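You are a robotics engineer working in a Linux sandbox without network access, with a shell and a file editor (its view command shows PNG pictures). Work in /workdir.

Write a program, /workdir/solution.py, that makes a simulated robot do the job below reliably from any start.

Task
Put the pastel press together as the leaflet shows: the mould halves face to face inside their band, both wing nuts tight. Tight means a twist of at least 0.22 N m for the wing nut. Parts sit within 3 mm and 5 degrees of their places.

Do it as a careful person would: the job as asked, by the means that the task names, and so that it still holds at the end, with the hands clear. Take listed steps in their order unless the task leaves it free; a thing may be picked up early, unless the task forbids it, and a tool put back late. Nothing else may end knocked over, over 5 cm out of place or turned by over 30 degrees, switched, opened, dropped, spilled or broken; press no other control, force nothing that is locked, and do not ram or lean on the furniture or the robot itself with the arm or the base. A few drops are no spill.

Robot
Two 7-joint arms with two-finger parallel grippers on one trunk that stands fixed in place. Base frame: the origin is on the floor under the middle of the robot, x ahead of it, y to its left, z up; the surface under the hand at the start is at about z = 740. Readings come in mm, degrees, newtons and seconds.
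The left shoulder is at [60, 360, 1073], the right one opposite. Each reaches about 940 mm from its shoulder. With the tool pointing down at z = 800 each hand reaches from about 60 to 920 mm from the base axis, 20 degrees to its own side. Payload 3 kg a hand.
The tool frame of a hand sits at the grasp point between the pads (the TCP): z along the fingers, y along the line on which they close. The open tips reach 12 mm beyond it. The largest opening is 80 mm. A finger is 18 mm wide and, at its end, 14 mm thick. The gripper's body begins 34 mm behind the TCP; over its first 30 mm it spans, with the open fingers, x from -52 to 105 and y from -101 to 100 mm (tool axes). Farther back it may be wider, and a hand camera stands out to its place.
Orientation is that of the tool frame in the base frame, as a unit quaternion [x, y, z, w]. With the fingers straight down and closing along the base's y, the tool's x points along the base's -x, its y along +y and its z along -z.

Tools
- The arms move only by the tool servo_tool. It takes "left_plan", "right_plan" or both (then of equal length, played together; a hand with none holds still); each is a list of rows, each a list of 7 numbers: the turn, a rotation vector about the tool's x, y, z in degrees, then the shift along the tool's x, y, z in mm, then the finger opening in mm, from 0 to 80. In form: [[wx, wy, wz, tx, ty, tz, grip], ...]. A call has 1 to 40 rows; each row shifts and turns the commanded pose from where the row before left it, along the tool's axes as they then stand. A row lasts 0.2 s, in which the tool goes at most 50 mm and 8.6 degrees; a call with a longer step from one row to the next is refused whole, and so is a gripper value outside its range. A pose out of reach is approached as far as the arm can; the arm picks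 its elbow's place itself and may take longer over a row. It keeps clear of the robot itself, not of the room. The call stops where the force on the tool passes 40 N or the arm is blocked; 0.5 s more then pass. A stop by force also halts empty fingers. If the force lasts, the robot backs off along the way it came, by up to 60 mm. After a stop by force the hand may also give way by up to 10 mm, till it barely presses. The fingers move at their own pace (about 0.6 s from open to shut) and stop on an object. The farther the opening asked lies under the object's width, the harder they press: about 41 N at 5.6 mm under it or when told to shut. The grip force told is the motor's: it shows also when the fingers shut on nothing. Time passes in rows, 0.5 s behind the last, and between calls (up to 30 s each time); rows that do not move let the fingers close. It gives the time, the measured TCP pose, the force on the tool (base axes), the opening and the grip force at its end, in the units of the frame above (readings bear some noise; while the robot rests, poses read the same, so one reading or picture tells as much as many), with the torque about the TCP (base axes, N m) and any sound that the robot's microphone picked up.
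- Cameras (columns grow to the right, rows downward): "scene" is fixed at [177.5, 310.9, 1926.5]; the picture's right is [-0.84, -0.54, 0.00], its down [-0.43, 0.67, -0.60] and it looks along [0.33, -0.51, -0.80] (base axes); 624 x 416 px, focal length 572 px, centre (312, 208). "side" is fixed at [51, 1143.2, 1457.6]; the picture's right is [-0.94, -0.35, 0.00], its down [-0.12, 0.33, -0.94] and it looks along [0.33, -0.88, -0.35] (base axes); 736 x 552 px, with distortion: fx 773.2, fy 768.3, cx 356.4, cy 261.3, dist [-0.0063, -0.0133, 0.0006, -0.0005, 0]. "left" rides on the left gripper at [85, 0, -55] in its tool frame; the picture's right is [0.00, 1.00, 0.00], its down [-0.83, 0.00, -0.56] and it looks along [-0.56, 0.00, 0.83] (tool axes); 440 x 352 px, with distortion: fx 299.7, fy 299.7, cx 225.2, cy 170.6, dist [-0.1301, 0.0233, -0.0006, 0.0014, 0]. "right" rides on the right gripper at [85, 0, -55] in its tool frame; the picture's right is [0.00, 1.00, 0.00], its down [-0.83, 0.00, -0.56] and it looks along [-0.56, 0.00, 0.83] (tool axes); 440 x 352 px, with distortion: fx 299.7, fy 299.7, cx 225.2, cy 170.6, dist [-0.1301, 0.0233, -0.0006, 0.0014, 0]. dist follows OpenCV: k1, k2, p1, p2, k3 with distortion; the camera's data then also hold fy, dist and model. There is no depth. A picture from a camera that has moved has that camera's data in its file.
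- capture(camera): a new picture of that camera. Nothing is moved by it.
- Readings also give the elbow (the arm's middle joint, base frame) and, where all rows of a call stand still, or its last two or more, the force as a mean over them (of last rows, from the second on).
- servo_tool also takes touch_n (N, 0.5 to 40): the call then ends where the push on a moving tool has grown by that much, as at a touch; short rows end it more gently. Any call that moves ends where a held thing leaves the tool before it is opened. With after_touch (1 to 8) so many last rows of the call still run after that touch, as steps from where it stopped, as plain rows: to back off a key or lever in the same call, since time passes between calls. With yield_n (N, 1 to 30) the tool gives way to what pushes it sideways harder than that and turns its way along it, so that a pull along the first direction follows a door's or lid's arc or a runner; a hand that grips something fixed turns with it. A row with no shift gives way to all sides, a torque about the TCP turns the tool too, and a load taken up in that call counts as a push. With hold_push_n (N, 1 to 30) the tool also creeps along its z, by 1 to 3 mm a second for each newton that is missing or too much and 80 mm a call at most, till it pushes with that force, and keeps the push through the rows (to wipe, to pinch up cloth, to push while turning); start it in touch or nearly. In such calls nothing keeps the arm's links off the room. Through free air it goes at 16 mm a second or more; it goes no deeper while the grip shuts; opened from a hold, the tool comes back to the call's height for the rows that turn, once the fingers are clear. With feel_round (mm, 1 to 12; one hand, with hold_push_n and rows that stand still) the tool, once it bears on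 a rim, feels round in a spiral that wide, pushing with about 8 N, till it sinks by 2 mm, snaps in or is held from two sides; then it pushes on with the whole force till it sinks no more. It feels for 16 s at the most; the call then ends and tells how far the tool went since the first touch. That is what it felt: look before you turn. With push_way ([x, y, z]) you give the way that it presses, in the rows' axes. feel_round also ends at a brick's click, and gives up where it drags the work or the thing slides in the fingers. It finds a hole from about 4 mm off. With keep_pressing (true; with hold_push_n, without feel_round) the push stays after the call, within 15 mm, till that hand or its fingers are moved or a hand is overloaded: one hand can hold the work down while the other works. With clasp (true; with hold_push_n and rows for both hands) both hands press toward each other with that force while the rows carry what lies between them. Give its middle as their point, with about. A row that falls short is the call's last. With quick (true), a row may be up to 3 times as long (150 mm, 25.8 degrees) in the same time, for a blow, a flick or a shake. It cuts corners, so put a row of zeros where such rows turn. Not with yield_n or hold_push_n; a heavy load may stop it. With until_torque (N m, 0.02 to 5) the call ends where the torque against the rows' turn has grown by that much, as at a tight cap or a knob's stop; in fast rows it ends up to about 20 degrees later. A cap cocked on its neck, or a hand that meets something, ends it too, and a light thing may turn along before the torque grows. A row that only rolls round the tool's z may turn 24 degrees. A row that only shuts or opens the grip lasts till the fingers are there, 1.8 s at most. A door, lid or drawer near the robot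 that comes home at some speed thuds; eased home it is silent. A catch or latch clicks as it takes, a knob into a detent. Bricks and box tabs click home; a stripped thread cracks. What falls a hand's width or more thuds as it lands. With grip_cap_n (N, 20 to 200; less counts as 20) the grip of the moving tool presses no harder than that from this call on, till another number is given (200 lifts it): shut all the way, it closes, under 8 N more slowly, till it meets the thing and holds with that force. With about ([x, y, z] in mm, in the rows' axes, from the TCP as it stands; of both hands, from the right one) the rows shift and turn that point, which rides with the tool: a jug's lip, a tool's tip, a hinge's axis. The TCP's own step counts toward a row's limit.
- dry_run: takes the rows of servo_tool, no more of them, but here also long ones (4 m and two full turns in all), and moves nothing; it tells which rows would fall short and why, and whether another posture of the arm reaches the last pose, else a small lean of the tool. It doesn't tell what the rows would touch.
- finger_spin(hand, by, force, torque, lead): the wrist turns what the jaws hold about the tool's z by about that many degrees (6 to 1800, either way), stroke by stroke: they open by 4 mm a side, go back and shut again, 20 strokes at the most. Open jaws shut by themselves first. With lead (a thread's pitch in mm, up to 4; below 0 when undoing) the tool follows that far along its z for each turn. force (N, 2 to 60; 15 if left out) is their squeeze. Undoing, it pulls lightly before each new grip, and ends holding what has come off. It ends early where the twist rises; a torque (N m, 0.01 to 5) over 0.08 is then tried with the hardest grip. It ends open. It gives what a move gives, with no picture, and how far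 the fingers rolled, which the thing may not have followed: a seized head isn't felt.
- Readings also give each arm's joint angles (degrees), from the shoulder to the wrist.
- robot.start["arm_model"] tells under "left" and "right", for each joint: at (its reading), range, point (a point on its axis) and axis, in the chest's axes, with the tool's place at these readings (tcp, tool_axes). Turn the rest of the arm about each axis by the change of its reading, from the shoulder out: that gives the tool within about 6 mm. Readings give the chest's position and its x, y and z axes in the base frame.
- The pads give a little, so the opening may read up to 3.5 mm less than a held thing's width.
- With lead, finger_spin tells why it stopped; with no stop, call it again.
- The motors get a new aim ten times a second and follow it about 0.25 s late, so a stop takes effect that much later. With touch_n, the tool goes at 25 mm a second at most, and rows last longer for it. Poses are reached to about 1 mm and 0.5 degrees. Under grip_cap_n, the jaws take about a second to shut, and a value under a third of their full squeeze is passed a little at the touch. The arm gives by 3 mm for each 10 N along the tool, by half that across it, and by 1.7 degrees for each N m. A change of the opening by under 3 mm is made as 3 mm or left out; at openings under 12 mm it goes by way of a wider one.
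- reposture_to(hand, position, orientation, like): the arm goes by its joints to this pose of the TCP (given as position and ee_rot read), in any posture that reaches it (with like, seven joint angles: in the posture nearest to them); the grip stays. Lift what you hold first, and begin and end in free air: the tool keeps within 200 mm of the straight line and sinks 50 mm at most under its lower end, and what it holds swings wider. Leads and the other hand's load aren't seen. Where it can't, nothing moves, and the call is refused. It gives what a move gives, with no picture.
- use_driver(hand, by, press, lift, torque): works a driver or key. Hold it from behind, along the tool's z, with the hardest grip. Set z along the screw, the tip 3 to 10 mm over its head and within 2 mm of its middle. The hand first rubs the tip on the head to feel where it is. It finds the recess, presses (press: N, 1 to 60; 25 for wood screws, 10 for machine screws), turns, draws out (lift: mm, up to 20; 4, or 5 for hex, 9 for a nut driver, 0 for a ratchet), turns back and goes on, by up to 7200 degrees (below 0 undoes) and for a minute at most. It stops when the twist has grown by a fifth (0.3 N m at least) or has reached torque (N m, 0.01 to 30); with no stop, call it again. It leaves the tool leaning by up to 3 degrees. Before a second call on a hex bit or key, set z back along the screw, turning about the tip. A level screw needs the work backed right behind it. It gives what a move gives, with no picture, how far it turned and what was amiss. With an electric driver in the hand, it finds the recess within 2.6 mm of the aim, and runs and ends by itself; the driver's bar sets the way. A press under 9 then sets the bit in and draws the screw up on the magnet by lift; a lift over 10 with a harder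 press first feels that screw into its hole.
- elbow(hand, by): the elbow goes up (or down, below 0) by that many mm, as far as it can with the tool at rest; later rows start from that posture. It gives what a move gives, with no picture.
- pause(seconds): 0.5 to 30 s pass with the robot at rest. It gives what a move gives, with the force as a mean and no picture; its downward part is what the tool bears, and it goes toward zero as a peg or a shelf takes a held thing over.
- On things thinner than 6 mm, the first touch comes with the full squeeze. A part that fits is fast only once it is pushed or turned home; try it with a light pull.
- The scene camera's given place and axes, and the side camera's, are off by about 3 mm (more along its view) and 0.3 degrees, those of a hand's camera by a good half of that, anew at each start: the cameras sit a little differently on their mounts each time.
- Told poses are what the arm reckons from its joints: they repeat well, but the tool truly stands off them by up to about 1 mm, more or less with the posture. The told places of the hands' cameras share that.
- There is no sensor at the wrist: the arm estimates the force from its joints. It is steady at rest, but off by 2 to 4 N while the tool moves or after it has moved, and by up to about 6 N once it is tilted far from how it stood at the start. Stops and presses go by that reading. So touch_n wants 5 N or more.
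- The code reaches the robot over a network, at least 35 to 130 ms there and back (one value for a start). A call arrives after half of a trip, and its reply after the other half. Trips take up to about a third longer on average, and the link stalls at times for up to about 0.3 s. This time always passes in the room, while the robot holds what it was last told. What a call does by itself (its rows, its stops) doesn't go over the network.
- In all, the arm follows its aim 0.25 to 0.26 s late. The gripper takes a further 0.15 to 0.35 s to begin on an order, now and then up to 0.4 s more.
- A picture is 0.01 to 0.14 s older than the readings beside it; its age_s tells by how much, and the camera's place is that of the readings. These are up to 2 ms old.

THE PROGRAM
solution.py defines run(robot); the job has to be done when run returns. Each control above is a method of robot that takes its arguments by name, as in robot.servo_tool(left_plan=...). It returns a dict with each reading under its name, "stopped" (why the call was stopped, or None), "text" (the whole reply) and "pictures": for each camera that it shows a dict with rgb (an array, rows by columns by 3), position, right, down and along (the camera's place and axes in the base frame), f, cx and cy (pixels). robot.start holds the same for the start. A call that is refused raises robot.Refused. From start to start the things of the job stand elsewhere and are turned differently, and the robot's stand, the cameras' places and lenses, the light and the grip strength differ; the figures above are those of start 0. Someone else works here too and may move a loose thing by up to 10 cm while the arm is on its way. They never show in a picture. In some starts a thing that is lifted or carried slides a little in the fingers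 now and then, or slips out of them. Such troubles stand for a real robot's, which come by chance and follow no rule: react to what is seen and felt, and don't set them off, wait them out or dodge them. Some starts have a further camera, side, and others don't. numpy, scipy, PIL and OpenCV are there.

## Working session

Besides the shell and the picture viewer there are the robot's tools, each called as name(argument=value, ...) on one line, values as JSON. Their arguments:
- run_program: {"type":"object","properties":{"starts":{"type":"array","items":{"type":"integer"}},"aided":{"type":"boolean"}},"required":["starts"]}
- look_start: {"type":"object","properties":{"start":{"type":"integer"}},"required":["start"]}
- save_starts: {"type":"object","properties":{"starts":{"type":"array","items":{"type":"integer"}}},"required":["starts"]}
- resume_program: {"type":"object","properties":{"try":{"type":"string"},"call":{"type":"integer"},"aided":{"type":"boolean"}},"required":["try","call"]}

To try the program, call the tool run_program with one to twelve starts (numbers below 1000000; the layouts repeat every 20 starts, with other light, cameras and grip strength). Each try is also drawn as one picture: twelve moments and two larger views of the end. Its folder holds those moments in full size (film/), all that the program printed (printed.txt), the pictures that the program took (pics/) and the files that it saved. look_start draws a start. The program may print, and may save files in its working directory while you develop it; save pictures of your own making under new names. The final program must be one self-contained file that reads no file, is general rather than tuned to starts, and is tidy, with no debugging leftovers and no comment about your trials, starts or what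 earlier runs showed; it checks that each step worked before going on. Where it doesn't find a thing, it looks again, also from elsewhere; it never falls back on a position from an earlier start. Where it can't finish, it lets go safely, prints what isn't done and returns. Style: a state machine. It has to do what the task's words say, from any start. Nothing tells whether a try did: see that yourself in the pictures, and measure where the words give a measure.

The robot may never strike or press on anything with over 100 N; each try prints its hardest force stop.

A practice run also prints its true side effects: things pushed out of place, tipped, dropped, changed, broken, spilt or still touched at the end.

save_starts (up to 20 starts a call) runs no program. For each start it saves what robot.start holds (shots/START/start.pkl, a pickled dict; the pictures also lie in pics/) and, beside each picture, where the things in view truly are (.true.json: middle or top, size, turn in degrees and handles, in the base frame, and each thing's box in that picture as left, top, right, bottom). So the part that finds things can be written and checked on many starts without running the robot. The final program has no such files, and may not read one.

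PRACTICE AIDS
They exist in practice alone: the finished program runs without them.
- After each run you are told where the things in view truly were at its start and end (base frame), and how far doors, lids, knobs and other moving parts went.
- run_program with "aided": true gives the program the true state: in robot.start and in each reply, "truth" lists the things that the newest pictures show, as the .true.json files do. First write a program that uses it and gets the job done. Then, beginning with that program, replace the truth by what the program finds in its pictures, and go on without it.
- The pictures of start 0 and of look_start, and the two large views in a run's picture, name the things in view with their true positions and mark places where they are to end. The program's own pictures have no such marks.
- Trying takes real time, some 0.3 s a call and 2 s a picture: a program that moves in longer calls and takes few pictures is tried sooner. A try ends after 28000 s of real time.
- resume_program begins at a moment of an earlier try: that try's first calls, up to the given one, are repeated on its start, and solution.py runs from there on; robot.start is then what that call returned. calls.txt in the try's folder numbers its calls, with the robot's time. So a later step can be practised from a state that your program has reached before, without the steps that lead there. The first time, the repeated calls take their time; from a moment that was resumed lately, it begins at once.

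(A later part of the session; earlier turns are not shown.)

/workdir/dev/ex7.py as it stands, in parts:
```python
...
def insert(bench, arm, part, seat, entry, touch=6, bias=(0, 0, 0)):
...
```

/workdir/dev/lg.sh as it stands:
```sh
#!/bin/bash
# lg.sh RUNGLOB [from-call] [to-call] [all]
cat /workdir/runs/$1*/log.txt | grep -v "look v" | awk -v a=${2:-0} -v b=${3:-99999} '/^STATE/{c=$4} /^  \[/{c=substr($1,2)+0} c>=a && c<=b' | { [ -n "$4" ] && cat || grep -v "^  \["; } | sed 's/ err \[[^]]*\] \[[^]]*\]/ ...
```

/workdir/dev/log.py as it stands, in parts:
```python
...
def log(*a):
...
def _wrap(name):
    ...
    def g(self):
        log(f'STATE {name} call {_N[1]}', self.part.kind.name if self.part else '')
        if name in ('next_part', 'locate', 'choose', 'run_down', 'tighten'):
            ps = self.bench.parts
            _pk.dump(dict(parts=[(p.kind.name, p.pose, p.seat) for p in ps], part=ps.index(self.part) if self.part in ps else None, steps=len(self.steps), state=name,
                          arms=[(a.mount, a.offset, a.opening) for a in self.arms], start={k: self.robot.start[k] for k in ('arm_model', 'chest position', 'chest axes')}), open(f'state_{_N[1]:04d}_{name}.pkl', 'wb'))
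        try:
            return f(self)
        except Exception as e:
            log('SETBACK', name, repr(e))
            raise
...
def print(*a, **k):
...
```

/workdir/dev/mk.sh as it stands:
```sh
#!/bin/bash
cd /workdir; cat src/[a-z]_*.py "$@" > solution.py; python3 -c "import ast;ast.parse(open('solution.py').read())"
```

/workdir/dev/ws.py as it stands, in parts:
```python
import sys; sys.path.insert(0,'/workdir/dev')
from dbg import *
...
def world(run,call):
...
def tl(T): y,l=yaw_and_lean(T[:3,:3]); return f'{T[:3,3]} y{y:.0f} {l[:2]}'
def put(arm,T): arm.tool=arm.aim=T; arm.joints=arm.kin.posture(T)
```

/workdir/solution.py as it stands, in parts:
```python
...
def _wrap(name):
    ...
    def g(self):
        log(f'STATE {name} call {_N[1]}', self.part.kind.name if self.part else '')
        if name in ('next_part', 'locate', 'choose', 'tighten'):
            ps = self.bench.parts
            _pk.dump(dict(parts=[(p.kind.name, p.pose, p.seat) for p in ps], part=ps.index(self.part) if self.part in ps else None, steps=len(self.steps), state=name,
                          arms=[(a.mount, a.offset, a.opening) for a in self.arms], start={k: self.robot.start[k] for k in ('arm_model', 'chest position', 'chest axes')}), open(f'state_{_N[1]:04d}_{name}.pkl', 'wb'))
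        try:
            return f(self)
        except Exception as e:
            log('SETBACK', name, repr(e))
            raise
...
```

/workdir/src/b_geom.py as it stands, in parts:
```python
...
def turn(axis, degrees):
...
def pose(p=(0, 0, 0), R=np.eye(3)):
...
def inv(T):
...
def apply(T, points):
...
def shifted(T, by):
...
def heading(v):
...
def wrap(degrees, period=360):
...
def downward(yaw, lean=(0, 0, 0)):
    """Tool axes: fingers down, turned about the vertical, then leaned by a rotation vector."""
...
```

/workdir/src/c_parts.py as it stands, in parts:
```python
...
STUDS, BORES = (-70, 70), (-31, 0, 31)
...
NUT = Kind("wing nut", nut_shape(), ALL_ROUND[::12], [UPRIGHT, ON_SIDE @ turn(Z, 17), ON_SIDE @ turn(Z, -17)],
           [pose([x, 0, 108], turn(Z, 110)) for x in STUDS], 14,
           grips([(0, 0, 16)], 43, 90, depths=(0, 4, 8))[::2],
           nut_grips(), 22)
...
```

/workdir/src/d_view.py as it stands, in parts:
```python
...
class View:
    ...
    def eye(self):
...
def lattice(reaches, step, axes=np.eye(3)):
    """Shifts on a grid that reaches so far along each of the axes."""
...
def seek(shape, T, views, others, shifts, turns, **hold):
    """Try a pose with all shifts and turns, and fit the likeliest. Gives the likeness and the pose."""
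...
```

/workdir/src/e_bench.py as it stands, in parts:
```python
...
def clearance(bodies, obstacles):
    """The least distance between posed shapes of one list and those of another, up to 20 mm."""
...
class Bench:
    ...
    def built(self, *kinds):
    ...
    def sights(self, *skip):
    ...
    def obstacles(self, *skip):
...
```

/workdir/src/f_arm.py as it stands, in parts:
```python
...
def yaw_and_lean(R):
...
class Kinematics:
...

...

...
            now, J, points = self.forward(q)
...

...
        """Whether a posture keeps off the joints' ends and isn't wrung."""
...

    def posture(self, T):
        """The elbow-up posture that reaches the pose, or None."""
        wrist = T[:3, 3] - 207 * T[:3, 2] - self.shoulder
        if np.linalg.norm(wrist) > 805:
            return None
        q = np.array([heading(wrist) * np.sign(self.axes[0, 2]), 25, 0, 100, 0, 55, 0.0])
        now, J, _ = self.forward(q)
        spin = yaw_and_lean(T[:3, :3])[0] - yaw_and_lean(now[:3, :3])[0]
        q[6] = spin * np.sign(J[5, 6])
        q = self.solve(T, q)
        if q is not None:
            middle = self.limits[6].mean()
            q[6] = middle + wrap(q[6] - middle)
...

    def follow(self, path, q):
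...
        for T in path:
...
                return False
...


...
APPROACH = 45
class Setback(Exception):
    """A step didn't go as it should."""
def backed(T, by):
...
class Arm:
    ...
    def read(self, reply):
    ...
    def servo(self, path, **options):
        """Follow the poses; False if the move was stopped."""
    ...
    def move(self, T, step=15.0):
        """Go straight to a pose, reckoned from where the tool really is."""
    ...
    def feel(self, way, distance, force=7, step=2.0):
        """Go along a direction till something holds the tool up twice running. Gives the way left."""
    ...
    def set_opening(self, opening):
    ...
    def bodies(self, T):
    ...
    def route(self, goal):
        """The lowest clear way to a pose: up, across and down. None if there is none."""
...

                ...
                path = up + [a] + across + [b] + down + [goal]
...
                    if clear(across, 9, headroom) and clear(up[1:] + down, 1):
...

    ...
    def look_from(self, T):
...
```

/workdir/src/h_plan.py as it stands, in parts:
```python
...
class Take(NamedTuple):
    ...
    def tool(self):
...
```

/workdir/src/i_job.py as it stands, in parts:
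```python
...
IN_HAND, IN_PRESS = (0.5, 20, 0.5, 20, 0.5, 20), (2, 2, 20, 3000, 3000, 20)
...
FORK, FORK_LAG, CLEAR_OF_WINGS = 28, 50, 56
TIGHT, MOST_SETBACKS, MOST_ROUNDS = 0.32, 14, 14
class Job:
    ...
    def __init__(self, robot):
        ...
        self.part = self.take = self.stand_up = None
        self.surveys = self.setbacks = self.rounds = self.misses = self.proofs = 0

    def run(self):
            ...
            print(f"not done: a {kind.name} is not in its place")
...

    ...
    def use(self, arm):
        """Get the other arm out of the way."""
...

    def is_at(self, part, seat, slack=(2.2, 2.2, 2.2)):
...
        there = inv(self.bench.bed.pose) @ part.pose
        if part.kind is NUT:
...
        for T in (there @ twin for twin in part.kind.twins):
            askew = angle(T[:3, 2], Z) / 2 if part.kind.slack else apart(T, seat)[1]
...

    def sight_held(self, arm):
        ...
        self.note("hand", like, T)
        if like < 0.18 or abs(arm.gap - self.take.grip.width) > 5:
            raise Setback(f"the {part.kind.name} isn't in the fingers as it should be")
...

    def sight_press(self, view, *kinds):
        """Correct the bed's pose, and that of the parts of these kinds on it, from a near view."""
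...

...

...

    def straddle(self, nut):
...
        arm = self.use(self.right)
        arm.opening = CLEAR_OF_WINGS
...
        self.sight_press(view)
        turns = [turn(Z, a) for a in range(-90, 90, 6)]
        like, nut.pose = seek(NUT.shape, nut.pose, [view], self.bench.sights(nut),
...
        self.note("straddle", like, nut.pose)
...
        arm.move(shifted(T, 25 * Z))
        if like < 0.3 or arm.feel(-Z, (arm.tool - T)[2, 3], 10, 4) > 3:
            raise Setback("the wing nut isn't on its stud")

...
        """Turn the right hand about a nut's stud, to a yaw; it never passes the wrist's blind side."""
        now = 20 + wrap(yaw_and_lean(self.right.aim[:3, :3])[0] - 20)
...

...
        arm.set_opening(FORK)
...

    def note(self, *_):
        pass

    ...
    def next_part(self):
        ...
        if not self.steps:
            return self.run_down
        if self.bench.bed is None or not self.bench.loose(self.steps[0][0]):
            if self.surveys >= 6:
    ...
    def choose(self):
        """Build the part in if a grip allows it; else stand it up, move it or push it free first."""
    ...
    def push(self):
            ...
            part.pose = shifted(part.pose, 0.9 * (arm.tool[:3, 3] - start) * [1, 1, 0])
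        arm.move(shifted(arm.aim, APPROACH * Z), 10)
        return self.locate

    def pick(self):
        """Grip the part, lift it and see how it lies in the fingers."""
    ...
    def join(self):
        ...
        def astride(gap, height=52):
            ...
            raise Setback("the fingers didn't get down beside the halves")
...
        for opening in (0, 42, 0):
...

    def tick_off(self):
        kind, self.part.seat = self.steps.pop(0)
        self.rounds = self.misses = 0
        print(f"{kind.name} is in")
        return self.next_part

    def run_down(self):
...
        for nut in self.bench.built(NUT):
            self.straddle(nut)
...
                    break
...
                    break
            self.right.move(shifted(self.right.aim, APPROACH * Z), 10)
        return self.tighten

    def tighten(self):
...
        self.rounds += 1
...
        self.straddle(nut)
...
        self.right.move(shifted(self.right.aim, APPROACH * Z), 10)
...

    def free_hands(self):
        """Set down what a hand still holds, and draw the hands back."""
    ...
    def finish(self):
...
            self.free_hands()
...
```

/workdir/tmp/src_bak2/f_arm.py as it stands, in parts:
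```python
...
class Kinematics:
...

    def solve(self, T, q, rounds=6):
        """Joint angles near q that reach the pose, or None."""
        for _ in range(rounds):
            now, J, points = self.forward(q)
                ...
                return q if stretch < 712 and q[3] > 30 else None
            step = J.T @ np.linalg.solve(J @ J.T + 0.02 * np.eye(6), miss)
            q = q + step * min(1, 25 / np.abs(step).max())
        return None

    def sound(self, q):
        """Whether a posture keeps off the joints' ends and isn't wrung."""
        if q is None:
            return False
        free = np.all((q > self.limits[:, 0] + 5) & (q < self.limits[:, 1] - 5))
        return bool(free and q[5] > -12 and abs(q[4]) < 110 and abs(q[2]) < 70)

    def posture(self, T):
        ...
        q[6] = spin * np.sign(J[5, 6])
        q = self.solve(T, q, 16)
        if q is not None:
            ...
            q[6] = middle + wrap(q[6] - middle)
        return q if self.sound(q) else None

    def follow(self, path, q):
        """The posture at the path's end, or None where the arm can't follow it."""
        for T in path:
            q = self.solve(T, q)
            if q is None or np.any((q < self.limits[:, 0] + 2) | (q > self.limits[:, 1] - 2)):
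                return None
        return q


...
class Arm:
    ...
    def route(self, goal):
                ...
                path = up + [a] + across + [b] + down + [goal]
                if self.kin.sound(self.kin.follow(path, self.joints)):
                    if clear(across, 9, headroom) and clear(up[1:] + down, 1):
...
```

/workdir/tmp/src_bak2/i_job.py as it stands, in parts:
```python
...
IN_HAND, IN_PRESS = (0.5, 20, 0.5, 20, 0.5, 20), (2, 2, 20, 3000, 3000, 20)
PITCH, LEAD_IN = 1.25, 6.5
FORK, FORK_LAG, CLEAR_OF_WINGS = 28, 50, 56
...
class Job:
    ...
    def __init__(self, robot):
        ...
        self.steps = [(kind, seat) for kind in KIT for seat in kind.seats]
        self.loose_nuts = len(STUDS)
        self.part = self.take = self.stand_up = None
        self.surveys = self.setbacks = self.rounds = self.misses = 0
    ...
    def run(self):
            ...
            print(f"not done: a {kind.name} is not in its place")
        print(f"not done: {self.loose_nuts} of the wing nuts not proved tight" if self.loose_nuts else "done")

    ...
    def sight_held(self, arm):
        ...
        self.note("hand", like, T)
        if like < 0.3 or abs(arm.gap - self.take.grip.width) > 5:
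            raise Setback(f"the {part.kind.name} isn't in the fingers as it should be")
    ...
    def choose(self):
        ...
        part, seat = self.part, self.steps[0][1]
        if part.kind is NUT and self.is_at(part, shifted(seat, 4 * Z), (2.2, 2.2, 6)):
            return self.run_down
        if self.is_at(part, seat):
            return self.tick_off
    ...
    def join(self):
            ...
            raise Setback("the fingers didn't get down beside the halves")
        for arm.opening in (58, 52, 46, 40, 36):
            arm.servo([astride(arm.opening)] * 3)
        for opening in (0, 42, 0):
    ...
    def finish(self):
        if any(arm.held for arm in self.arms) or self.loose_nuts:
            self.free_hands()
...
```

```bash
cd /workdir; cp -r src tmp/src_bak2; python3 - <<'E'
import re
p='src/f_arm.py'; s=open(p).read()
s=s.replace('''            step = J.T @ np.linalg.solve(J @ J.T + 0.02 * np.eye(6), miss)
''','''            ease = (self.room(q) / 25).clip(0.02, 1) if rounds < 10 else 1
            step = ease * (J.T @ np.linalg.solve(ease * J @ J.T + 0.02 * np.eye(6), miss))
''')
s=s.replace('''    def solve(self, T, q, rounds=6):
        """Joint angles near q that reach the pose, or None."""
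        for _ in range(rounds):''','''    def room(self, q):
        """How far each joint is from the nearer end of its range."""
        return np.minimum(q - self.limits[:, 0], self.limits[:, 1] - q)

    def solve(self, T, q, ease=1):
        """Joint angles near q that reach the pose, or None; ease tells how readily each joint moves."""
        for _ in range(16):''').replace('''            ease = (self.room(q) / 25).clip(0.02, 1) if rounds < 10 else 1
''','')
s=s.replace('''    def sound(self, q):
        """Whether a posture keeps off the joints' ends and isn't wrung."""
        if q is None:
            return False
        free = np.all((q > self.limits[:, 0] + 5) & (q < self.limits[:, 1] - 5))
        return bool(free and q[5] > -12 and abs(q[4]) < 110 and abs(q[2]) < 70)
''','''    def sound(self, q, margin):
        """Whether a posture keeps off the joints' ends and isn't wrung."""
        return q is not None and self.room(q).min() > margin and q[5] > -12 and abs(q[4]) < 110 and abs(q[2]) < 70
''')
s=s.replace("q = self.solve(T, q, 16)","q = self.solve(T, q)").replace("return q if self.sound(q) else None","return q if self.sound(q, 10) else None")
s=s.replace('''        """The posture at the path's end, or None where the arm can't follow it."""
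        for T in path:
            q = self.solve(T, q)
            if q is None or np.any((q < self.limits[:, 0] + 2) | (q > self.limits[:, 1] - 2)):
                return None
        return q
''','''        """Whether the arm can follow a path from a posture, sparing the joints that near their ends."""
        for T in path:
            q = self.solve(T, q, (self.room(q) / 20).clip(0.25, 1))
            if q is None or self.room(q).min() < 0:
                return False
        return self.sound(q, 0)
''')
s=s.replace("if self.kin.sound(self.kin.follow(path, self.joints)):","if self.kin.follow(path, self.joints):")
open(p,'w').write(s)

p='src/i_job.py'; s=open(p).read()
a=s.index("    def over_stud("); b=s.index("    def note(")
s=s[:a]+'''    def over_stud(self, nut, yaw):
        return pose(apply(self.bench.bed.pose, nut.seat[:3, 3] + 16 * Z), downward(yaw))

    def play(self, nut):
        """How far a nut on its stud still stands above its seat."""
        return (inv(self.bench.bed.pose) @ nut.pose - nut.seat)[2, 3]

    def straddle(self, nut):
        """See how a nut stands on its stud, and bring the open fingers down on both sides of it."""
        arm = self.use(self.right)
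        arm.opening = CLEAR_OF_WINGS
        view = arm.look_from(shifted(self.over_stud(nut, 30), APPROACH * Z))
        self.sight_press(view)
        turns = [turn(Z, a) for a in range(-90, 90, 6)]
        like, nut.pose = seek(NUT.shape, nut.pose, [view], self.bench.sights(nut),
                              lattice((0, 0, 6), 0.8), turns, stiff=(20, 20, 0, 3000, 3000, 0))
        self.note("straddle", like, nut.pose)
        T = self.over_stud(nut, 30)
        arm.move(shifted(T, 25 * Z))
        if like < 0.3 or arm.feel(-Z, (arm.tool - T)[2, 3], 10, 4) > 3:
            raise Setback("the wing nut isn't on its stud")

    def sweep(self, nut, yaw, step, **options):
        """Turn the right hand about a nut's stud, to a yaw; it never passes the wrist's blind side."""
        now = 20 + wrap(yaw_and_lean(self.right.aim[:3, :3])[0] - 20)
        yaws = np.linspace(now, yaw, int(abs(yaw - now) / step) + 2)[1:]
        return self.right.servo([self.over_stud(nut, a) for a in yaws], **options)

    def wind(self, nut, most, gently):
        """One stroke of at most so many degrees, with the fingers as a fork on a nut's wings.
        Gives the twist that the nut withstood."""
        arm = self.right
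        touch = 13 + wrap(heading(nut.pose[:3, 0]) - FORK_LAG - 13, 180)
        end = max(touch - most, -95)
        self.sweep(nut, touch + 18, 22.5)
        arm.set_opening(FORK)
        idle = arm.torque[2]
        for _ in range(10):
            ended = self.sweep(nut, end, 1 if gently else 17, until_torque=0.22 if gently else 0.3)
            arm.servo([arm.aim] * 2)
            gently = True
            if ended or arm.torque[2] - idle > TIGHT:
                break
        loaded = arm.torque[2]
        turned = max(0, touch - 20 - wrap(yaw_and_lean(arm.tool[:3, :3])[0] - 20))
        nut.pose = nut.pose @ pose(-PITCH * turned / 360 * Z, turn(Z, -turned))
        arm.set_opening(CLEAR_OF_WINGS)
        self.note("twist", loaded - arm.torque[2], nut.pose)
        return loaded - arm.torque[2]

'''+s[b:]
s=s.replace('''    def is_at(self, part, seat, slack=(2.2, 2.2, 2.2)):
        """Whether a part stands at a pose on the bed; a round part may be turned any way."""
        there = inv(self.bench.bed.pose) @ part.pose
''','''    def is_at(self, part, seat, slack=(2.2, 2.2, 2.2)):
        """Whether a part stands at a pose on the bed. A round part may be turned any way, and a nut
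        may be anywhere on its stud."""
        there = inv(self.bench.bed.pose) @ part.pose
        if part.kind is NUT:
            seat, slack = shifted(seat, 3 * Z), (3, 3, 7)
''')
s=s.replace('''        if part.kind is NUT and self.is_at(part, shifted(seat, 4 * Z), (2.2, 2.2, 6)):
            return self.run_down
''','')
a=s.index("        arm.move(shifted(arm.aim, APPROACH * Z), 10)\n        return self.run_down"); b=s.index("    def tick_off(")
s=s[:a]+'''        arm.move(shifted(arm.aim, APPROACH * Z), 10)
        return self.check_seat

'''+s[b:]
a=s.index("    def tighten("); b=s.index("    def free_hands(")
s=s[:a]+'''    def run_down(self):
        """Wind both nuts down till they are just clear of the bar. One alone would tip the bar."""
        for nut in self.bench.built(NUT):
            self.straddle(nut)
            for _ in range(16):
                if self.play(nut) < CLEAR_OF_BAR + 0.1:
                    break
                if self.wind(nut, (self.play(nut) - CLEAR_OF_BAR) * 360 / PITCH, False) > TIGHT:
                    break
            self.right.move(shifted(self.right.aim, APPROACH * Z), 10)
        return self.tighten

    def tighten(self):
        """Give the nuts half a turn each, in turn, till they have withstood the twist three times running."""
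        nuts = self.bench.built(NUT)
        self.rounds += 1
        nut = nuts[self.rounds % len(nuts)]
        self.straddle(nut)
        goal = self.play(nut) - PITCH / 2
        firm = self.wind(nut, 180, True) > TIGHT
        if not firm and self.play(nut) > goal + 0.1:
            firm = self.wind(nut, (self.play(nut) - goal) * 360 / PITCH, True) > TIGHT
        self.right.move(shifted(self.right.aim, APPROACH * Z), 10)
        self.proofs = self.proofs + 1 if firm else 0
        return self.finish if self.proofs == 3 or self.rounds > 24 else self.tighten

'''+s[b:]
s=s.replace("            return self.tighten\n        if self.bench.bed is None","            return self.run_down\n        if self.bench.bed is None")
s=s.replace("        self.loose_nuts = len(STUDS)\n        self.part","        self.part").replace("self.rounds = self.misses = 0\n        self.idle_twist = 0.0","self.rounds = self.misses = self.proofs = 0")
s=s.replace('''print(f"not done: {self.loose_nuts} of the wing nuts not proved tight" if self.loose_nuts else "done")''','''print("not done: the wing nuts are not both proved tight" if self.proofs < 3 else "done")''')
s=s.replace("if any(arm.held for arm in self.arms) or self.loose_nuts:","if self.proofs < 3:")
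s=s.replace("PITCH, LEAD_IN = 1.25, 6.5","PITCH, LEAD_IN, CLEAR_OF_BAR = 1.25, 6.5, 1.1")
s=s.replace("if like < 0.3 or abs(arm.gap","if like < 0.18 or abs(arm.gap")
s=s.replace('''        for arm.opening in (58, 52, 46, 40, 36):
            arm.servo([astride(arm.opening)] * 3)''','''        for opening in (58, 52, 46, 40, 36):
            arm.opening = opening
            arm.servo([astride(opening)] * 3)''')
open(p,'w').write(s)
p='dev/log.py'; s=open(p).read()
s=s.replace("('next_part', 'locate', 'choose', 'tighten')","('next_part', 'locate', 'choose', 'run_down', 'tighten')")
open(p,'w').write(s)
E
python3 tmp/x.py | sed -n 1,12p; (python3 dev/plan.py 0 1 2 3 4 5 6 7 8 9 > tmp/o1 2>&1 & python3 dev/plan.py 10 11 12 13 14 15 16 17 18 19 > tmp/o2 2>&1; wait); cat tmp/o1 tmp/o2 | sed 's/ [0-9-]*,[0-9-]*\]/]/g'
```

```text
[ 577.8 -446.2  764.4] y92 [-25.   -0.8] 57 False
[ 14.5  25.6 -18.2 130.9 -38.4  28.4 -58.9]
0 20.0
15 20.0
30 20.0
60 20.0
100 20.0
0 True
1 False
-1 False
True
[ 486.1 -476.7 1030. ] y6 [-1.6 -0. ] [-15.2 -15.5   0.4 142.2  -1.7  52.9 -19.5]
0: moul moul band guid plun plun plun bar wing[rS y91t25>y1t25][rU y-179t25>y-59t47] wing[rS y109t10>y79t10][rU y79t25>y-41t47] 9 s
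1: moul moul[lU y49t0>y-11t0] band guid plun plun plun bar wing[rU y-42t20>y-102t52] wing[rU y102t25>y42t47] 9 s
2: moul moul band guid plun plun plun bar wing[rU y36t25>y36t47] wing[rU y41t25>y-49t47] 7 s
3: moul moul[rU y39t25>y9t25] band guid plun plun plun[rU y-4t8>y-4t5] bar wing[shover 180 y180t0][lU y-89t25>y61t47] wing[shover -105 y-105t0][rU y-104t25>y-44t47] 9 s
4: moul moul[lU y-75t0>y15t0] band guid plun plun plun bar wing[rU y-159t25>y-39t47] wing[rU y-18t20>y102t52] 8 s
5: moul moul[rU y59t12>y-1t12] band guid plun plun plun[shover -165 y15t15][rU y85t19>y115t60] bar wing[rS y16t25>y-44t25][rU y136t25>y-44t47] wing[rU y41t25>y41t47] 9 s
6: moul[lU y-54t0>y6t0] moul[lU y56t0>y-34t0] band guid plun plun plun bar wing[lU y-114t25>y36t47] wing[rU y-175t25>y-55t47] 7 s
7: moul moul[lU y-90t0>y0t0] band guid plun plun plun bar wing[lU y-67t25>y53t47] wing[rS y68t25>y8t25][rU y-172t25>y-52t47] 8 s
8: moul[lU y-60t0>y0t0] moul[lU y79t0>y-11t0] band guid plun plun plun bar wing[shover 180 y180t0][rS y17t10>y-13t10][rU y-13t20>y-43t52] wing[lU y32t24>y62t47] 8 s
9: moul moul[lU y-80t0>y10t0] band guid plun plun plun[rS y159t12>y9t12][rU y99t27>y129t53] bar wing[rU y-166t24>y44t47] wing[shover 75 y75t0][rS y16t10>y76t10][rU y76t25>y-44t47] 14 s
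10: moul moul band guid plun plun plun bar wing[shover 180 y180t0][lS y-139t25>y41t25][rU y-139t25>y41t47] wing[rU y74t27>y44t47] 8 s
11: moul moul[lU y68t0>y8t0] band guid plun plun plun(V2.2)[STUCK] bar wing[lU y-64t25>y56t47] wing[rU y66t26>y-54t47] 18 s
12: moul moul[lU y-23t0>y7t0] band guid plun plun plun bar wing wing[rS y98t25>y-52t25][rU y128t25>y-52t47] 7 s
13: moul[lU y-63t0>y-3t0] moul[lU y0t0>y0t0] band guid plun plun plun bar wing[shover 180 y180t0][lU y-41t25>y49t47] wing[rU y129t22>y-51t47] 9 s
14: moul moul band guid plun plun plun[rU y0t19>y60t60] bar wing[rU y166t25>y-44t47] wing[shover -150 y30t0][shover 180 y-0t0][rU y-26t20>y-86t52] 8 s
15: moul[lU y-43t0>y-13t0] moul[lU y-20t0>y10t0] band guid plun plun plun bar wing[shover 180 y180t0][lU y-11t25>y49t47] wing[rU y-71t22>y-41t47] 9 s
16: moul moul band guid plun plun plun bar wing[shover 180 y180t0][rU y73t25>y43t47] wing[rU y2t25>y-58t47] 7 s
17: moul moul band guid plun plun plun bar wing[rU y70t25>y40t47] wing[rU y159t20>y-81t52] 5 s
18: moul moul[lU y-80t39>y10t39] band guid plun plun plun bar wing[shover 180 y180t0][rU y150t25>y-60t47] wing[rU y-62t28>y58t47] 7 s
19: moul moul[lU y-90t0>y0t0] band guid plun plun plun bar wing[rU y60t25>y60t47] wing[shover 165 y165t0][rU y-71t25>y-41t47] 7 s
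```

```bash
cd /workdir; dev/mk.sh dev/log.py; python3 -c "import solution" ; rm -f log.txt
```

```text
(no output)
```

run_program(starts=[20,21,23])

```text
start 20: the program ran to its end; ended at 957 s after 439 calls; force stops 0; side effects: none; picture: runs/022_start20/film.png
truly, at the start (base frame, mm): mould half middle [743.0, -75.0, 781.0], turned 90.0 degrees; mould half middle [715.0, 11.0, 781.0], turned -16.0 degrees; steel mould band middle [564.0, -45.0, 760.0], turned 175.0 degrees; red plunger guide middle [588.0, -300.0, 764.0], turned -90.0 degrees; beech plunger middle [643.0, -353.0, 776.0], turned -161.0 degrees; beech plunger middle [617.0, -661.0, 776.0], turned 65.0 degrees; beech plunger middle [615.0, -560.0, 776.0], turned 37.0 degrees; black press bar middle [683.0, -555.0, 758.0], turned -90.0 degrees; wing nut middle [575.0, -453.0, 760.0], turned -179.0 degrees; wing nut middle [737.0, -664.0, 760.0], turned 19.0 degrees; press board middle [673.0, -300.0, 752.0], turned -90.0 degrees
truly, at the end (base frame, mm): mould half middle [722.0, -299.0, 789.0], turned 90.0 degrees; mould half middle [744.0, -299.0, 789.0], turned -90.0 degrees; steel mould band middle [733.0, -299.0, 794.0], turned -90.0 degrees; red plunger guide middle [733.0, -299.0, 824.0], turned 90.0 degrees; beech plunger middle [733.0, -268.0, 819.0], turned 112.0 degrees; beech plunger middle [734.0, -330.0, 819.0], turned -27.0 degrees; beech plunger middle [733.0, -299.0, 819.0], turned -56.0 degrees; black press bar middle [733.0, -299.0, 852.0], turned 90.0 degrees; wing nut middle [733.0, -230.0, 877.0], turned 20.0 degrees; wing nut middle [632.0, -265.0, 759.0], turned -65.0 degrees; press board middle [673.0, -300.0, 752.0], turned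 -90.0 degrees; press bed middle [733.0, -300.0, 812.0], turned -90.0 degrees
setback in set_down: the right arm was stopped on its way
setback in search: there is no clear way
setback in finish: there is no clear way
not done: a wing nut is not in its place
not done: the wing nuts are not both proved tight

start 21: the program ran to its end; ended at 113 s after 48 calls; force stops 0; side effects: none; picture: runs/022_start21/film.png
truly, at the start (base frame, mm): mould half middle [771.0, 133.0, 781.0], turned -131.0 degrees; mould half middle [761.0, 30.0, 781.0], turned -142.0 degrees; steel mould band middle [603.0, 100.0, 760.0], turned 17.0 degrees; red plunger guide middle [588.0, -200.0, 764.0], turned -90.0 degrees; beech plunger middle [652.0, -198.0, 776.0], turned 125.0 degrees; beech plunger middle [794.0, -591.0, 765.0], turned -169.0 degrees; beech plunger middle [725.0, -474.0, 776.0], turned 147.0 degrees; black press bar middle [683.0, -455.0, 758.0], turned -90.0 degrees; wing nut middle [533.0, -245.0, 760.0], turned -132.0 degrees; wing nut middle [549.0, -436.0, 760.0], turned 12.0 degrees; press board middle [673.0, -200.0, 752.0], turned -90.0 degrees; press bed middle [733.0, -200.0, 812.0], turned -90.0 degrees
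truly, at the end (base frame, mm): mould half middle [771.0, 133.0, 781.0], turned -131.0 degrees; mould half middle [761.0, 30.0, 781.0], turned -142.0 degrees; steel mould band middle [603.0, 100.0, 760.0], turned 17.0 degrees; red plunger guide middle [588.0, -200.0, 764.0], turned -90.0 degrees; beech plunger middle [652.0, -198.0, 776.0], turned 125.0 degrees; beech plunger middle [794.0, -591.0, 765.0], turned -169.0 degrees; beech plunger middle [725.0, -474.0, 776.0], turned 147.0 degrees; black press bar middle [683.0, -455.0, 758.0], turned -90.0 degrees; wing nut middle [533.0, -245.0, 760.0], turned -132.0 degrees; wing nut middle [549.0, -436.0, 760.0], turned 12.0 degrees; blue painting t-shirt middle [953.0, -22.0, 784.0], its own corners (two of the hem, then the upper outer ends) [[1047.0, -14.0, 744.0], [943.0, -40.0, 742.0], [1034.0, 107.0, 752.0], [1022.0, -82.0, 741.0]], the middle of its top edge [843.0, 10.0, 745.0], 12% lying open; press bed middle [733.0, -200.0, 812.0], turned -90.0 degrees; press board middle [673.0, -200.0, 752.0], turned -90.0 degrees
setback in pick: there is no clear way
setback in locate: there is no clear way
setback in locate: there is no clear way
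setback in locate: there is no clear way
setback in locate: there is no clear way
setback in locate: there is no clear way
setback in locate: there is no clear way
setback in locate: there is no clear way
setback in locate: there is no clear way
setback in locate: there is no clear way
setback in locate: there is no clear way
setback in locate: there is no clear way
setback in locate: there is no clear way
setback in locate: there is no clear way
setback in finish: there is no clear way
not done: a mould half is not in its place
not done: a mould half is not in its place
not done: a band is not in its place
not done: a guide is not in its place
not done: a plunger is not in its place
not done: a plunger is not in its place
not done: a plunger is not in its place
not done: a bar is not in its place
not done: a wing nut is not in its place
not done: a wing nut is not in its place
not done: the wing nuts are not both proved tight

start 23: the program ran to its end; ended at 747 s after 321 calls; force stops 0; side effects: none; picture: runs/022_start23/film.png
truly, at the start (base frame, mm): mould half middle [820.0, 41.0, 781.0], turned 39.0 degrees; mould half middle [749.0, 20.0, 781.0], turned -90.0 degrees; steel mould band middle [612.0, 7.0, 760.0], turned 148.0 degrees; red plunger guide middle [638.0, -250.0, 764.0], turned -90.0 degrees; beech plunger middle [654.0, -416.0, 776.0], turned -105.0 degrees; beech plunger middle [576.0, -515.0, 776.0], turned -171.0 degrees; beech plunger middle [818.0, -612.0, 776.0], turned -23.0 degrees; black press bar middle [752.0, -516.0, 758.0], turned -78.0 degrees; wing nut middle [547.0, -327.0, 749.0], turned -179.0 degrees; wing nut middle [714.0, -636.0, 751.0], turned 169.0 degrees
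truly, at the end (base frame, mm): mould half middle [794.0, -250.0, 789.0], turned -90.0 degrees; mould half middle [772.0, -250.0, 789.0], turned 90.0 degrees; steel mould band middle [783.0, -250.0, 794.0], turned -90.0 degrees; red plunger guide middle [783.0, -249.0, 824.0], turned 90.0 degrees; beech plunger middle [783.0, -218.0, 819.0], turned 171.0 degrees; beech plunger middle [783.0, -249.0, 819.0], turned 100.0 degrees; beech plunger middle [784.0, -280.0, 819.0], turned -114.0 degrees; black press bar middle [784.0, -250.0, 852.0], turned 90.0 degrees; wing nut middle [513.0, -352.0, 749.0], turned 78.0 degrees; wing nut middle [714.0, -636.0, 751.0], turned 169.0 degrees; press board middle [723.0, -250.0, 752.0], turned -90.0 degrees; press bed middle [783.0, -250.0, 812.0], turned -90.0 degrees
setback in pick: the fingers missed the wing nut
setback in pick: the left arm was stopped on its way
setback in pick: the left arm was stopped on its way
setback in pick: the left arm was stopped on its way
setback in locate: there is no clear way
setback in locate: there is no clear way
setback in locate: there is no clear way
setback in locate: there is no clear way
setback in locate: there is no clear way
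setback in locate: there is no clear way
setback in locate: there is no clear way
setback in locate: there is no clear way
setback in locate: there is no clear way
setback in finish: there is no clear way
setback in finish: there is no clear way
not done: a wing nut is not in its place
not done: a wing nut is not in its place
not done: the wing nuts are not both proved tight
```

```bash
cd /workdir; dev/lg.sh 022_start20 330 440 | tail -32; dev/lg.sh 022_start20 0 999 all | grep -B3 -A6 "SETBACK set_down" | cut -c1-330; echo; dev/lg.sh 022_start21 44 48 all | head -12; grep -h "stopped\|short" runs/022_start2[03]*/log.txt | grep -v "changed by as much\|torque grew" | sed 's/err.*gap//' | cut -c1-420
```

```text
locate 22 v129 [-30.0 -112.3 8.7] tilt 90.0
> search call 392 wing nut
search 68 v132 [-31.3 -110.2 13.1] tilt 120.5
> locate call 398 wing nut
locate 22 v134 [-30.1 -112.5 8.9] tilt 90.0
> search call 402 wing nut
search 65 v137 [-31.5 -110.2 13.6] tilt 120.4
> locate call 408 wing nut
locate 22 v139 [-30.0 -112.3 8.8] tilt 90.0
> search call 412 wing nut
search 67 v142 [-31.5 -110.2 13.5] tilt 120.6
> locate call 418 wing nut
locate 22 v144 [-30.0 -112.5 8.6] tilt 90.0
> search call 422 wing nut
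search 67 v147 [-31.4 -110.1 13.2 ] tilt 120.3
> locate call 428 wing nut
locate 23 v149 [-29.8 -112.3 8.6] tilt 90.0
> search call 432 wing nut
SETBACK search Setback('there is no clear way')
PRINT setback in search: there is no clear way
> recover call 434 wing nut
> next_part call 435 wing nut
> locate call 435 wing nut
> finish call 435 wing nut
SETBACK finish Setback('there is no clear way')
PRINT setback in finish: there is no clear way
> recover call 436 wing nut
> next_part call 437 wing nut
> locate call 437 wing nut
> finish call 437 wing nut
PRINT not done: a wing nut is not in its place
PRINT not done: the wing nuts are not both proved tight
hand 74 v83 [353.7 0.9 37.9] tilt 89.4 [-14. 0.0 6.7] rv [-90.9 66.8 -75.0]
> set_down call 298 wing nut
 [299] r n33 -> [573.4 -268.7 844.9] yaw 6.3 lean [-0.5 -8.8] F [0.5 -0.9 0. ] Tq [-0.0 -0.1 0.1] gap 2.1 ['stopped in row 23 (right hand): the held thing left the tool; the commanded pose is now the 
SETBACK set_down Setback('the right arm was stopped on its way')
PRINT setback in set_down: the right arm was stopped on its way
> recover call 299 wing nut
 [300] r n6 -> [566.3 -267.8 889.7] yaw 6.3 lean [-0.5 -8.7] F [-0.4 1. -1.7] Tq [-0.2 -0.3 0.0] gap 0.0 
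> next_part call 300 wing nut
> locate call 300 wing nut
 [301] r n11 -> [600.3 -255.8 826.3] yaw 29.8 lean [-2.8 5.3 ] F [0.9 0.8 -1.4] Tq [-0.2 -0.0 0. ] gap 79.5 

 [44] r n6 -> [757.4 -4.2 1053.7] yaw -60.4 lean [5.2 2.5] F [0.6 0.4 -0.9] Tq [-0.0 -0.2 -0.0] gap 80.1 
> next_part call 44 mould half
> locate call 44 mould half
SETBACK locate Setback('there is no clear way')
PRINT setback in locate: there is no clear way
> recover call 44 mould half
 [45] r n6 -> [755.8 -6.1 1061.6] yaw -60.4 lean [5.3 2.5] F [0.1 0.3 -2.8] Tq [-0.0 -0.1 -0.1] gap 80.1 
> next_part call 45 mould half
> locate call 45 mould half
SETBACK locate Setback('there is no clear way')
PRINT setback in locate: there is no clear way
> recover call 45 mould half
  [125] r n2 {'hold_push_n': 10, 'feel_round': 3, 'push_way': [0.0014204190236119655, -0.004241251169094883, 0.9999899970491294]} -> [ 733.5 -300.6  832.3] yaw 90.40 lean [-0.32 -0.  ]  35.7  ['the right tool went since the first touch: [0.0, 0.2, -26.1]', 'stopped in row 2 (right hand): it sank and bears again, or is held from two sides; the commanded pose is now the measured one']
  [299] r n33  -> [ 573.4 -268.7  844.9] yaw 6.32 lean [-0.54 -8.87]  2.1  ['stopped in row 23 (right hand): the held thing left the tool; the commanded pose is now the measured one']
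SETBACK set_down Setback('the right arm was stopped on its way')
PRINT setback in set_down: the right arm was stopped on its way
  [145] r n2 {'hold_push_n': 10, 'feel_round': 3, 'push_way': [-0.0013843751656698964, -0.0070779181158093845, 0.99997399295209]} -> [ 783.  -248.3  830.6] yaw 90.40 lean [-0.32 -0.16]  35.9  ['the right tool went since the first touch: [-0.6, 1.7, -26.3]', 'stopped in row 2 (right hand): it sank and bears again, or is held from two sides; the commanded pose is now the measured one']
  [169] r n2 {'hold_push_n': 10, 'feel_round': 3, 'push_way': [0.004247149754979815, 0.009890704815101157, 0.999942066160445]} -> [ 781.  -219.9  844.5] yaw -88.79 lean [ 0.33 -0.16]  22.9  ['the right tool went since the first touch: [-2.7, -2.9, -0.2]', 'stopped in row 2 (right hand): it sank and bears again, or is held from two sides; the commanded pose is now the measured one']
SETBACK pick Setback('the left arm was stopped on its way')
PRINT setback in pick: the left arm was stopped on its way
SETBACK pick Setback('the left arm was stopped on its way')
PRINT setback in pick: the left arm was stopped on its way
SETBACK pick Setback('the left arm was stopped on its way')
PRINT setback in pick: the left arm was stopped on its way
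```

```bash
cd /workdir; dev/lg.sh 022_start21 26 38 all | cut -c1-260| head -24; echo; dev/lg.sh 022_start23 262 316 all | sed 's/ F \[.*gap/ gap/' | cut -c1-330 | head -70
```

```text
 [27] r n12 -> [736.9 -150.2 980.7] yaw -0.2 lean [-0.2 3.0] F [0.5 -0.4 -2. ] Tq [-0.1 -0.2 -0.0] gap 80.1 
found mould half 63 v12 [-340.6 28.6 0.4] tilt 0.0
found mould half 60 v12 [-238.4 20.7 -0.7 ] tilt 0.0
found band 59 v12 [-294.6 -128.7 -1.4] tilt 16.7
found guide 68 v12 [-0.1 -145.1 7.8] tilt 0.0
found plunger 66 v12 [273.9 -8.1 1.5] tilt 0.0
found plunger 66 v12 [-2.0 -80.7 0.8] tilt 0.0
found plunger 64 v12 [391.1 60.8 -10.1] tilt 0.0
found bar 76 v12 [255.1 -49.9 -0.1] tilt 0.0
found wing nut 75 v12 [224.5 -186.6 9.4] tilt 91.9
found wing nut 71 v12 [52.2 -191.9 9.2] tilt 87.3
> next_part call 28 
> locate call 28 mould half
 [29] r n13 -> [748.5 19. 882.2] yaw 29.9 lean [4.0 -7. ] F [1.1 0.1 0.7] Tq [-0.0 -0.1 0.1] gap 80.1 
 [31] r n19 -> [763. 19.4 884.1] yaw -59.9 lean [5.3 3.1] F [-1.1 0. -2.6] Tq [-0.1 -0.4 -0.0] gap 80.1 
locate 69 v14 [-238.4 21.3 -0.0] tilt 0.0
> choose call 32 mould half
> pick call 32 mould half
 [33] r n1 -> [763. 19.4 884.1] yaw -59.8 lean [5.3 3.1] F [-1. 0. -2.5] Tq [-0.1 -0.4 -0.0] gap 31.8 
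SETBACK pick Setback('there is no clear way')
PRINT setback in pick: there is no clear way
> recover call 33 mould half
 [34] r n6 -> [765.9 15.1 929.2] yaw -59.9 lean [4.9 3.0] F [1.5 0.5 -2.1] Tq [-0.1 -0.1 -0.2] gap 31.8 
> next_part call 34 mould half

 [262] r n42 -> [581.6 -327. 789.4] yaw -179.7 lean [0.1 -0.2] gap 0.0 
 [263] r n9 {'touch_n': 8} -> [581.2 -326.8 764.3] yaw -179.7 lean [0.1 -0.2] gap 0.0 
 [264] r n13 {'touch_n': 9} -> [531.8 -327.5 765. ] yaw -179.6 lean [0.1 -0.3] gap 0.0 
 [265] r n6 -> [532.1 -327.4 808.6] yaw -179.7 lean [0.1 0.2] gap 0.0 
> locate call 265 wing nut
 [266] r n14 -> [488.1 -349.9 817.7] yaw -120.2 lean [5.1 -2.4] gap 79.9 
 [268] r n39 -> [527.2 -328.7 817. ] yaw -0.2 lean [-0.2 5.9] gap 79.9 
locate 68 v75 [90.3 -264.8 -2.6] tilt 90.0
> choose call 269 wing nut
> pick call 269 wing nut
 [270] r n16 -> [480. -478.8 1030.5] yaw -0.1 lean [0.1 0.3] gap 79.9 
 [271] l n1 -> [420. 300.2 1029.9] yaw -0.1 lean [-0. -0.2] gap 57.0 
 [273] l n45 -> [488.4 -319.5 793.6] yaw -36.2 lean [-14.5 -20.3] gap 57.0 
pick 64 v76 [92.3 -262.4 -2.3] tilt 90.0
 [275] l n2 -> [495.6 -322.9 782.8] yaw -37.6 lean [-15.5 -19.7] gap 57.0 
 [276] l n2 -> [497.4 -324.6 777.5] yaw -37.7 lean [-14.9 -19.9 ] gap 57.0 
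 [277] l n8 {'touch_n': 9} -> [506.3 -332.1 755.6] yaw -37.7 lean [-15.0 -19.8] gap 57.0 ["stopped in row 8 (left hand): the force on the tool changed by as much as 
 [278] l n1 {'touch_n': 9} -> [506.2 -332.2 755.5] yaw -37.7 lean [-15.2 -19.8] gap 57.0 
 [279] l n1 -> [506.7 -331.7 755.6] yaw -37.8 lean [-15.4 -20.0] gap 11.2 
SETBACK pick Setback('the fingers missed the wing nut')
PRINT setback in pick: the fingers missed the wing nut
> recover call 279 wing nut
 [280] l n1 -> [506.6 -331.6 755.6] yaw -37.6 lean [-15.2 -19.9] gap 19.1 
 [281] l n6 -> [492.3 -321.6 791.8] yaw -37.6 lean [-15.2 -19.9] gap 19.1 
> next_part call 281 wing nut
> locate call 281 wing nut
 [283] l n46 -> [419.1 299.8 1030.3] yaw 0.0 lean [-0.1 -0. ] gap 19.1 
 [284] r n26 -> [536.8 -336.5 817.7] yaw -0.0 lean [0.2 6.3] gap 79.9 
 [286] r n23 -> [498.3 -357.6 818.1] yaw -119.9 lean [5.5 -2.7] gap 79.9 
locate 77 v78 [103.6 -259.8 -2.2] tilt 90.0
> choose call 287 wing nut
> pick call 287 wing nut
 [288] r n22 -> [480.7 -479.8 1030. ] yaw -0.2 lean [0.1 0.3] gap 79.9 
 [289] l n1 -> [419.1 299.7 1030.3] yaw 0.0 lean [-0.1 -0. ] gap 57.2 
 [290] l n46 -> [479.8 -303.7 1029.8] yaw -10.5 lean [-5.5 -27.3] gap 57.2 
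SETBACK pick Setback('the left arm was stopped on its way')
PRINT setback in pick: the left arm was stopped on its way
> recover call 290 wing nut
 [291] l n6 -> [458.9 -299.4 1070. ] yaw -10.5 lean [-5.5 -27.3] gap 57.2 
> next_part call 291 wing nut
> locate call 291 wing nut
 [292] l n30 -> [421.4 300.5 1030.9] yaw -0.1 lean [0.3 0.1] gap 57.2 
 [293] r n25 -> [537.5 -352.3 816.8] yaw -0.1 lean [0.1 6.3] gap 79.9 
 [295] r n23 -> [498. -373.9 817.9] yaw -120.0 lean [5.5 -2.6] gap 79.9 
locate 71 v80 [104. -259.7 -2.5] tilt 90.0
> choose call 296 wing nut
> pick call 296 wing nut
 [297] r n22 -> [481.6 -480.2 1030.3] yaw -0.1 lean [0.2 0.4] gap 79.9 
 [298] l n1 -> [421.2 300.3 1031. ] yaw -0.1 lean [0.3 0.1] gap 57.2 
 [299] l n46 -> [479.8 -312.4 1029.8] yaw -11.3 lean [-5.7 -27.8 ] gap 57.2 
SETBACK pick Setback('the left arm was stopped on its way')
PRINT setback in pick: the left arm was stopped on its way
> recover call 299 wing nut
 [300] l n6 -> [458.4 -307.2 1069.3] yaw -11.3 lean [-5.9 -27.9] gap 57.2 
> next_part call 300 wing nut
> locate call 300 wing nut
 [301] l n30 -> [419.1 299.9 1030.8] yaw -0.1 lean [0. 0.1] gap 57.2 
 [302] r n25 -> [536.7 -352.3 817. ] yaw -0.0 lean [0.1 6.5] gap 79.9 
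 [304] r n23 -> [497.9 -373.5 818.2] yaw -120.0 lean [5.3 -2.7] gap 79.9 
locate 73 v82 [104.0 -259.8 -2.4] tilt 90.0
> choose call 305 wing nut
> pick call 305 wing nut
 [306] r n22 -> [481.6 -480.9 1030.1] yaw -0.1 lean [0.3 0.3] gap 79.9 
 [307] l n1 -> [419.1 300. 1031.2] yaw -0.1 lean [0. 0.1] gap 57.2 
 [308] l n46 -> [481.4 -318. 1031. ] yaw -11.1 lean [-5.4 -27.9] gap 57.2 
SETBACK pick Setback('the left arm was stopped on its way')
PRINT setback in pick: the left arm was stopped on its way
> recover call 308 wing nut
 [309] l n6 -> [468.1 -315.6 1053.9] yaw -11.3 lean [-5.5 -28.0] gap 57.2 
> next_part call 309 wing nut
```

```bash
cd /workdir; grep TRIAL runs/018*/log.txt | cut -c1-90; python3 dev/show.py 022_start23 1.2 3 75o 76o 78o; cp tmp/m.png tmp/m1.png; python3 dev/show.py 022_start20 1.2 3 133 134 134o; python3 -c "
import cv2,numpy as np
cv2.imwrite('tmp/m.png',np.vstack([cv2.imread('tmp/m1.png'),cv2.imread('tmp/m.png')]))"; cat > tmp/x.py <<'E'
import sys; sys.path.insert(0,'/workdir/dev')
from ws import *
job=world('022_start21',32); job.choose(); t=job.take; a=t.arm; print(a.side,tl(t.tool),t.opening,job.stand_up)
put(a,pose([763,19.4,884.1],downward(-59.8,[5.3,3.1,0]))); print(a.joints); a.gap=a.opening=t.opening; G=backed(t.tool,45); print(a.kin.posture(G))
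print([clearance(a.bodies(shifted(a.tool,h*Z)),job.bench.obstacles()) for h in (0,15,30,60,100)])
print([clearance(a.bodies(shifted(G,h*Z)),job.bench.obstacles()) for h in (0,15,30,60,100)])
print(a.route(G) is not None,a.route(a.parked) is not None)
print([a.kin.posture(shifted(a.tool,h*Z)) for h in (50,100,150)])
E
python3 tmp/x.py
```

```text
TRIAL 20 -1 21 z 0.5 gap 41.1 41.1 True [ 2.6  2.4 -1.9]
TRIAL 25 -1 20 z 0.6 gap 41.1 41.1 True [ 1.7  2.5 -2.3]
TRIAL 30 -1 19.5 z 0.6 gap 41.1 41.1 True [ 1.6  1.8 -0.6]
TRIAL 20 0.5 21 z 1.1 gap 41.1 41.1 True [ 2.3  2.7 -2.5]
TRIAL 15 0 22 z 0.5 gap 40.6 40.6 True [ 1.2  1.9 -1.2]
TRIAL 20 -1 19 z 0.5 gap 41.1 41.1 True [ 2.7  1.8 -1.3]
TRIAL 20 -1 23 z 0.7 gap 40.8 40.8 True [ 2.7  3.6 -2.1]
right [747.1  21.3 805.1] y38 [ 0. -0.] 32 None
[26.  64.9  2.2 43.3  4.3 72.2 85.4]
[29.  61.1 -0.  55.3  0.  63.6 -9.1]
[20.0, 20.0, 20.0, 20.0, 20.0]
[20.0, 20.0, 20.0, 20.0, 20.0]
True True
[None, None, None]
```

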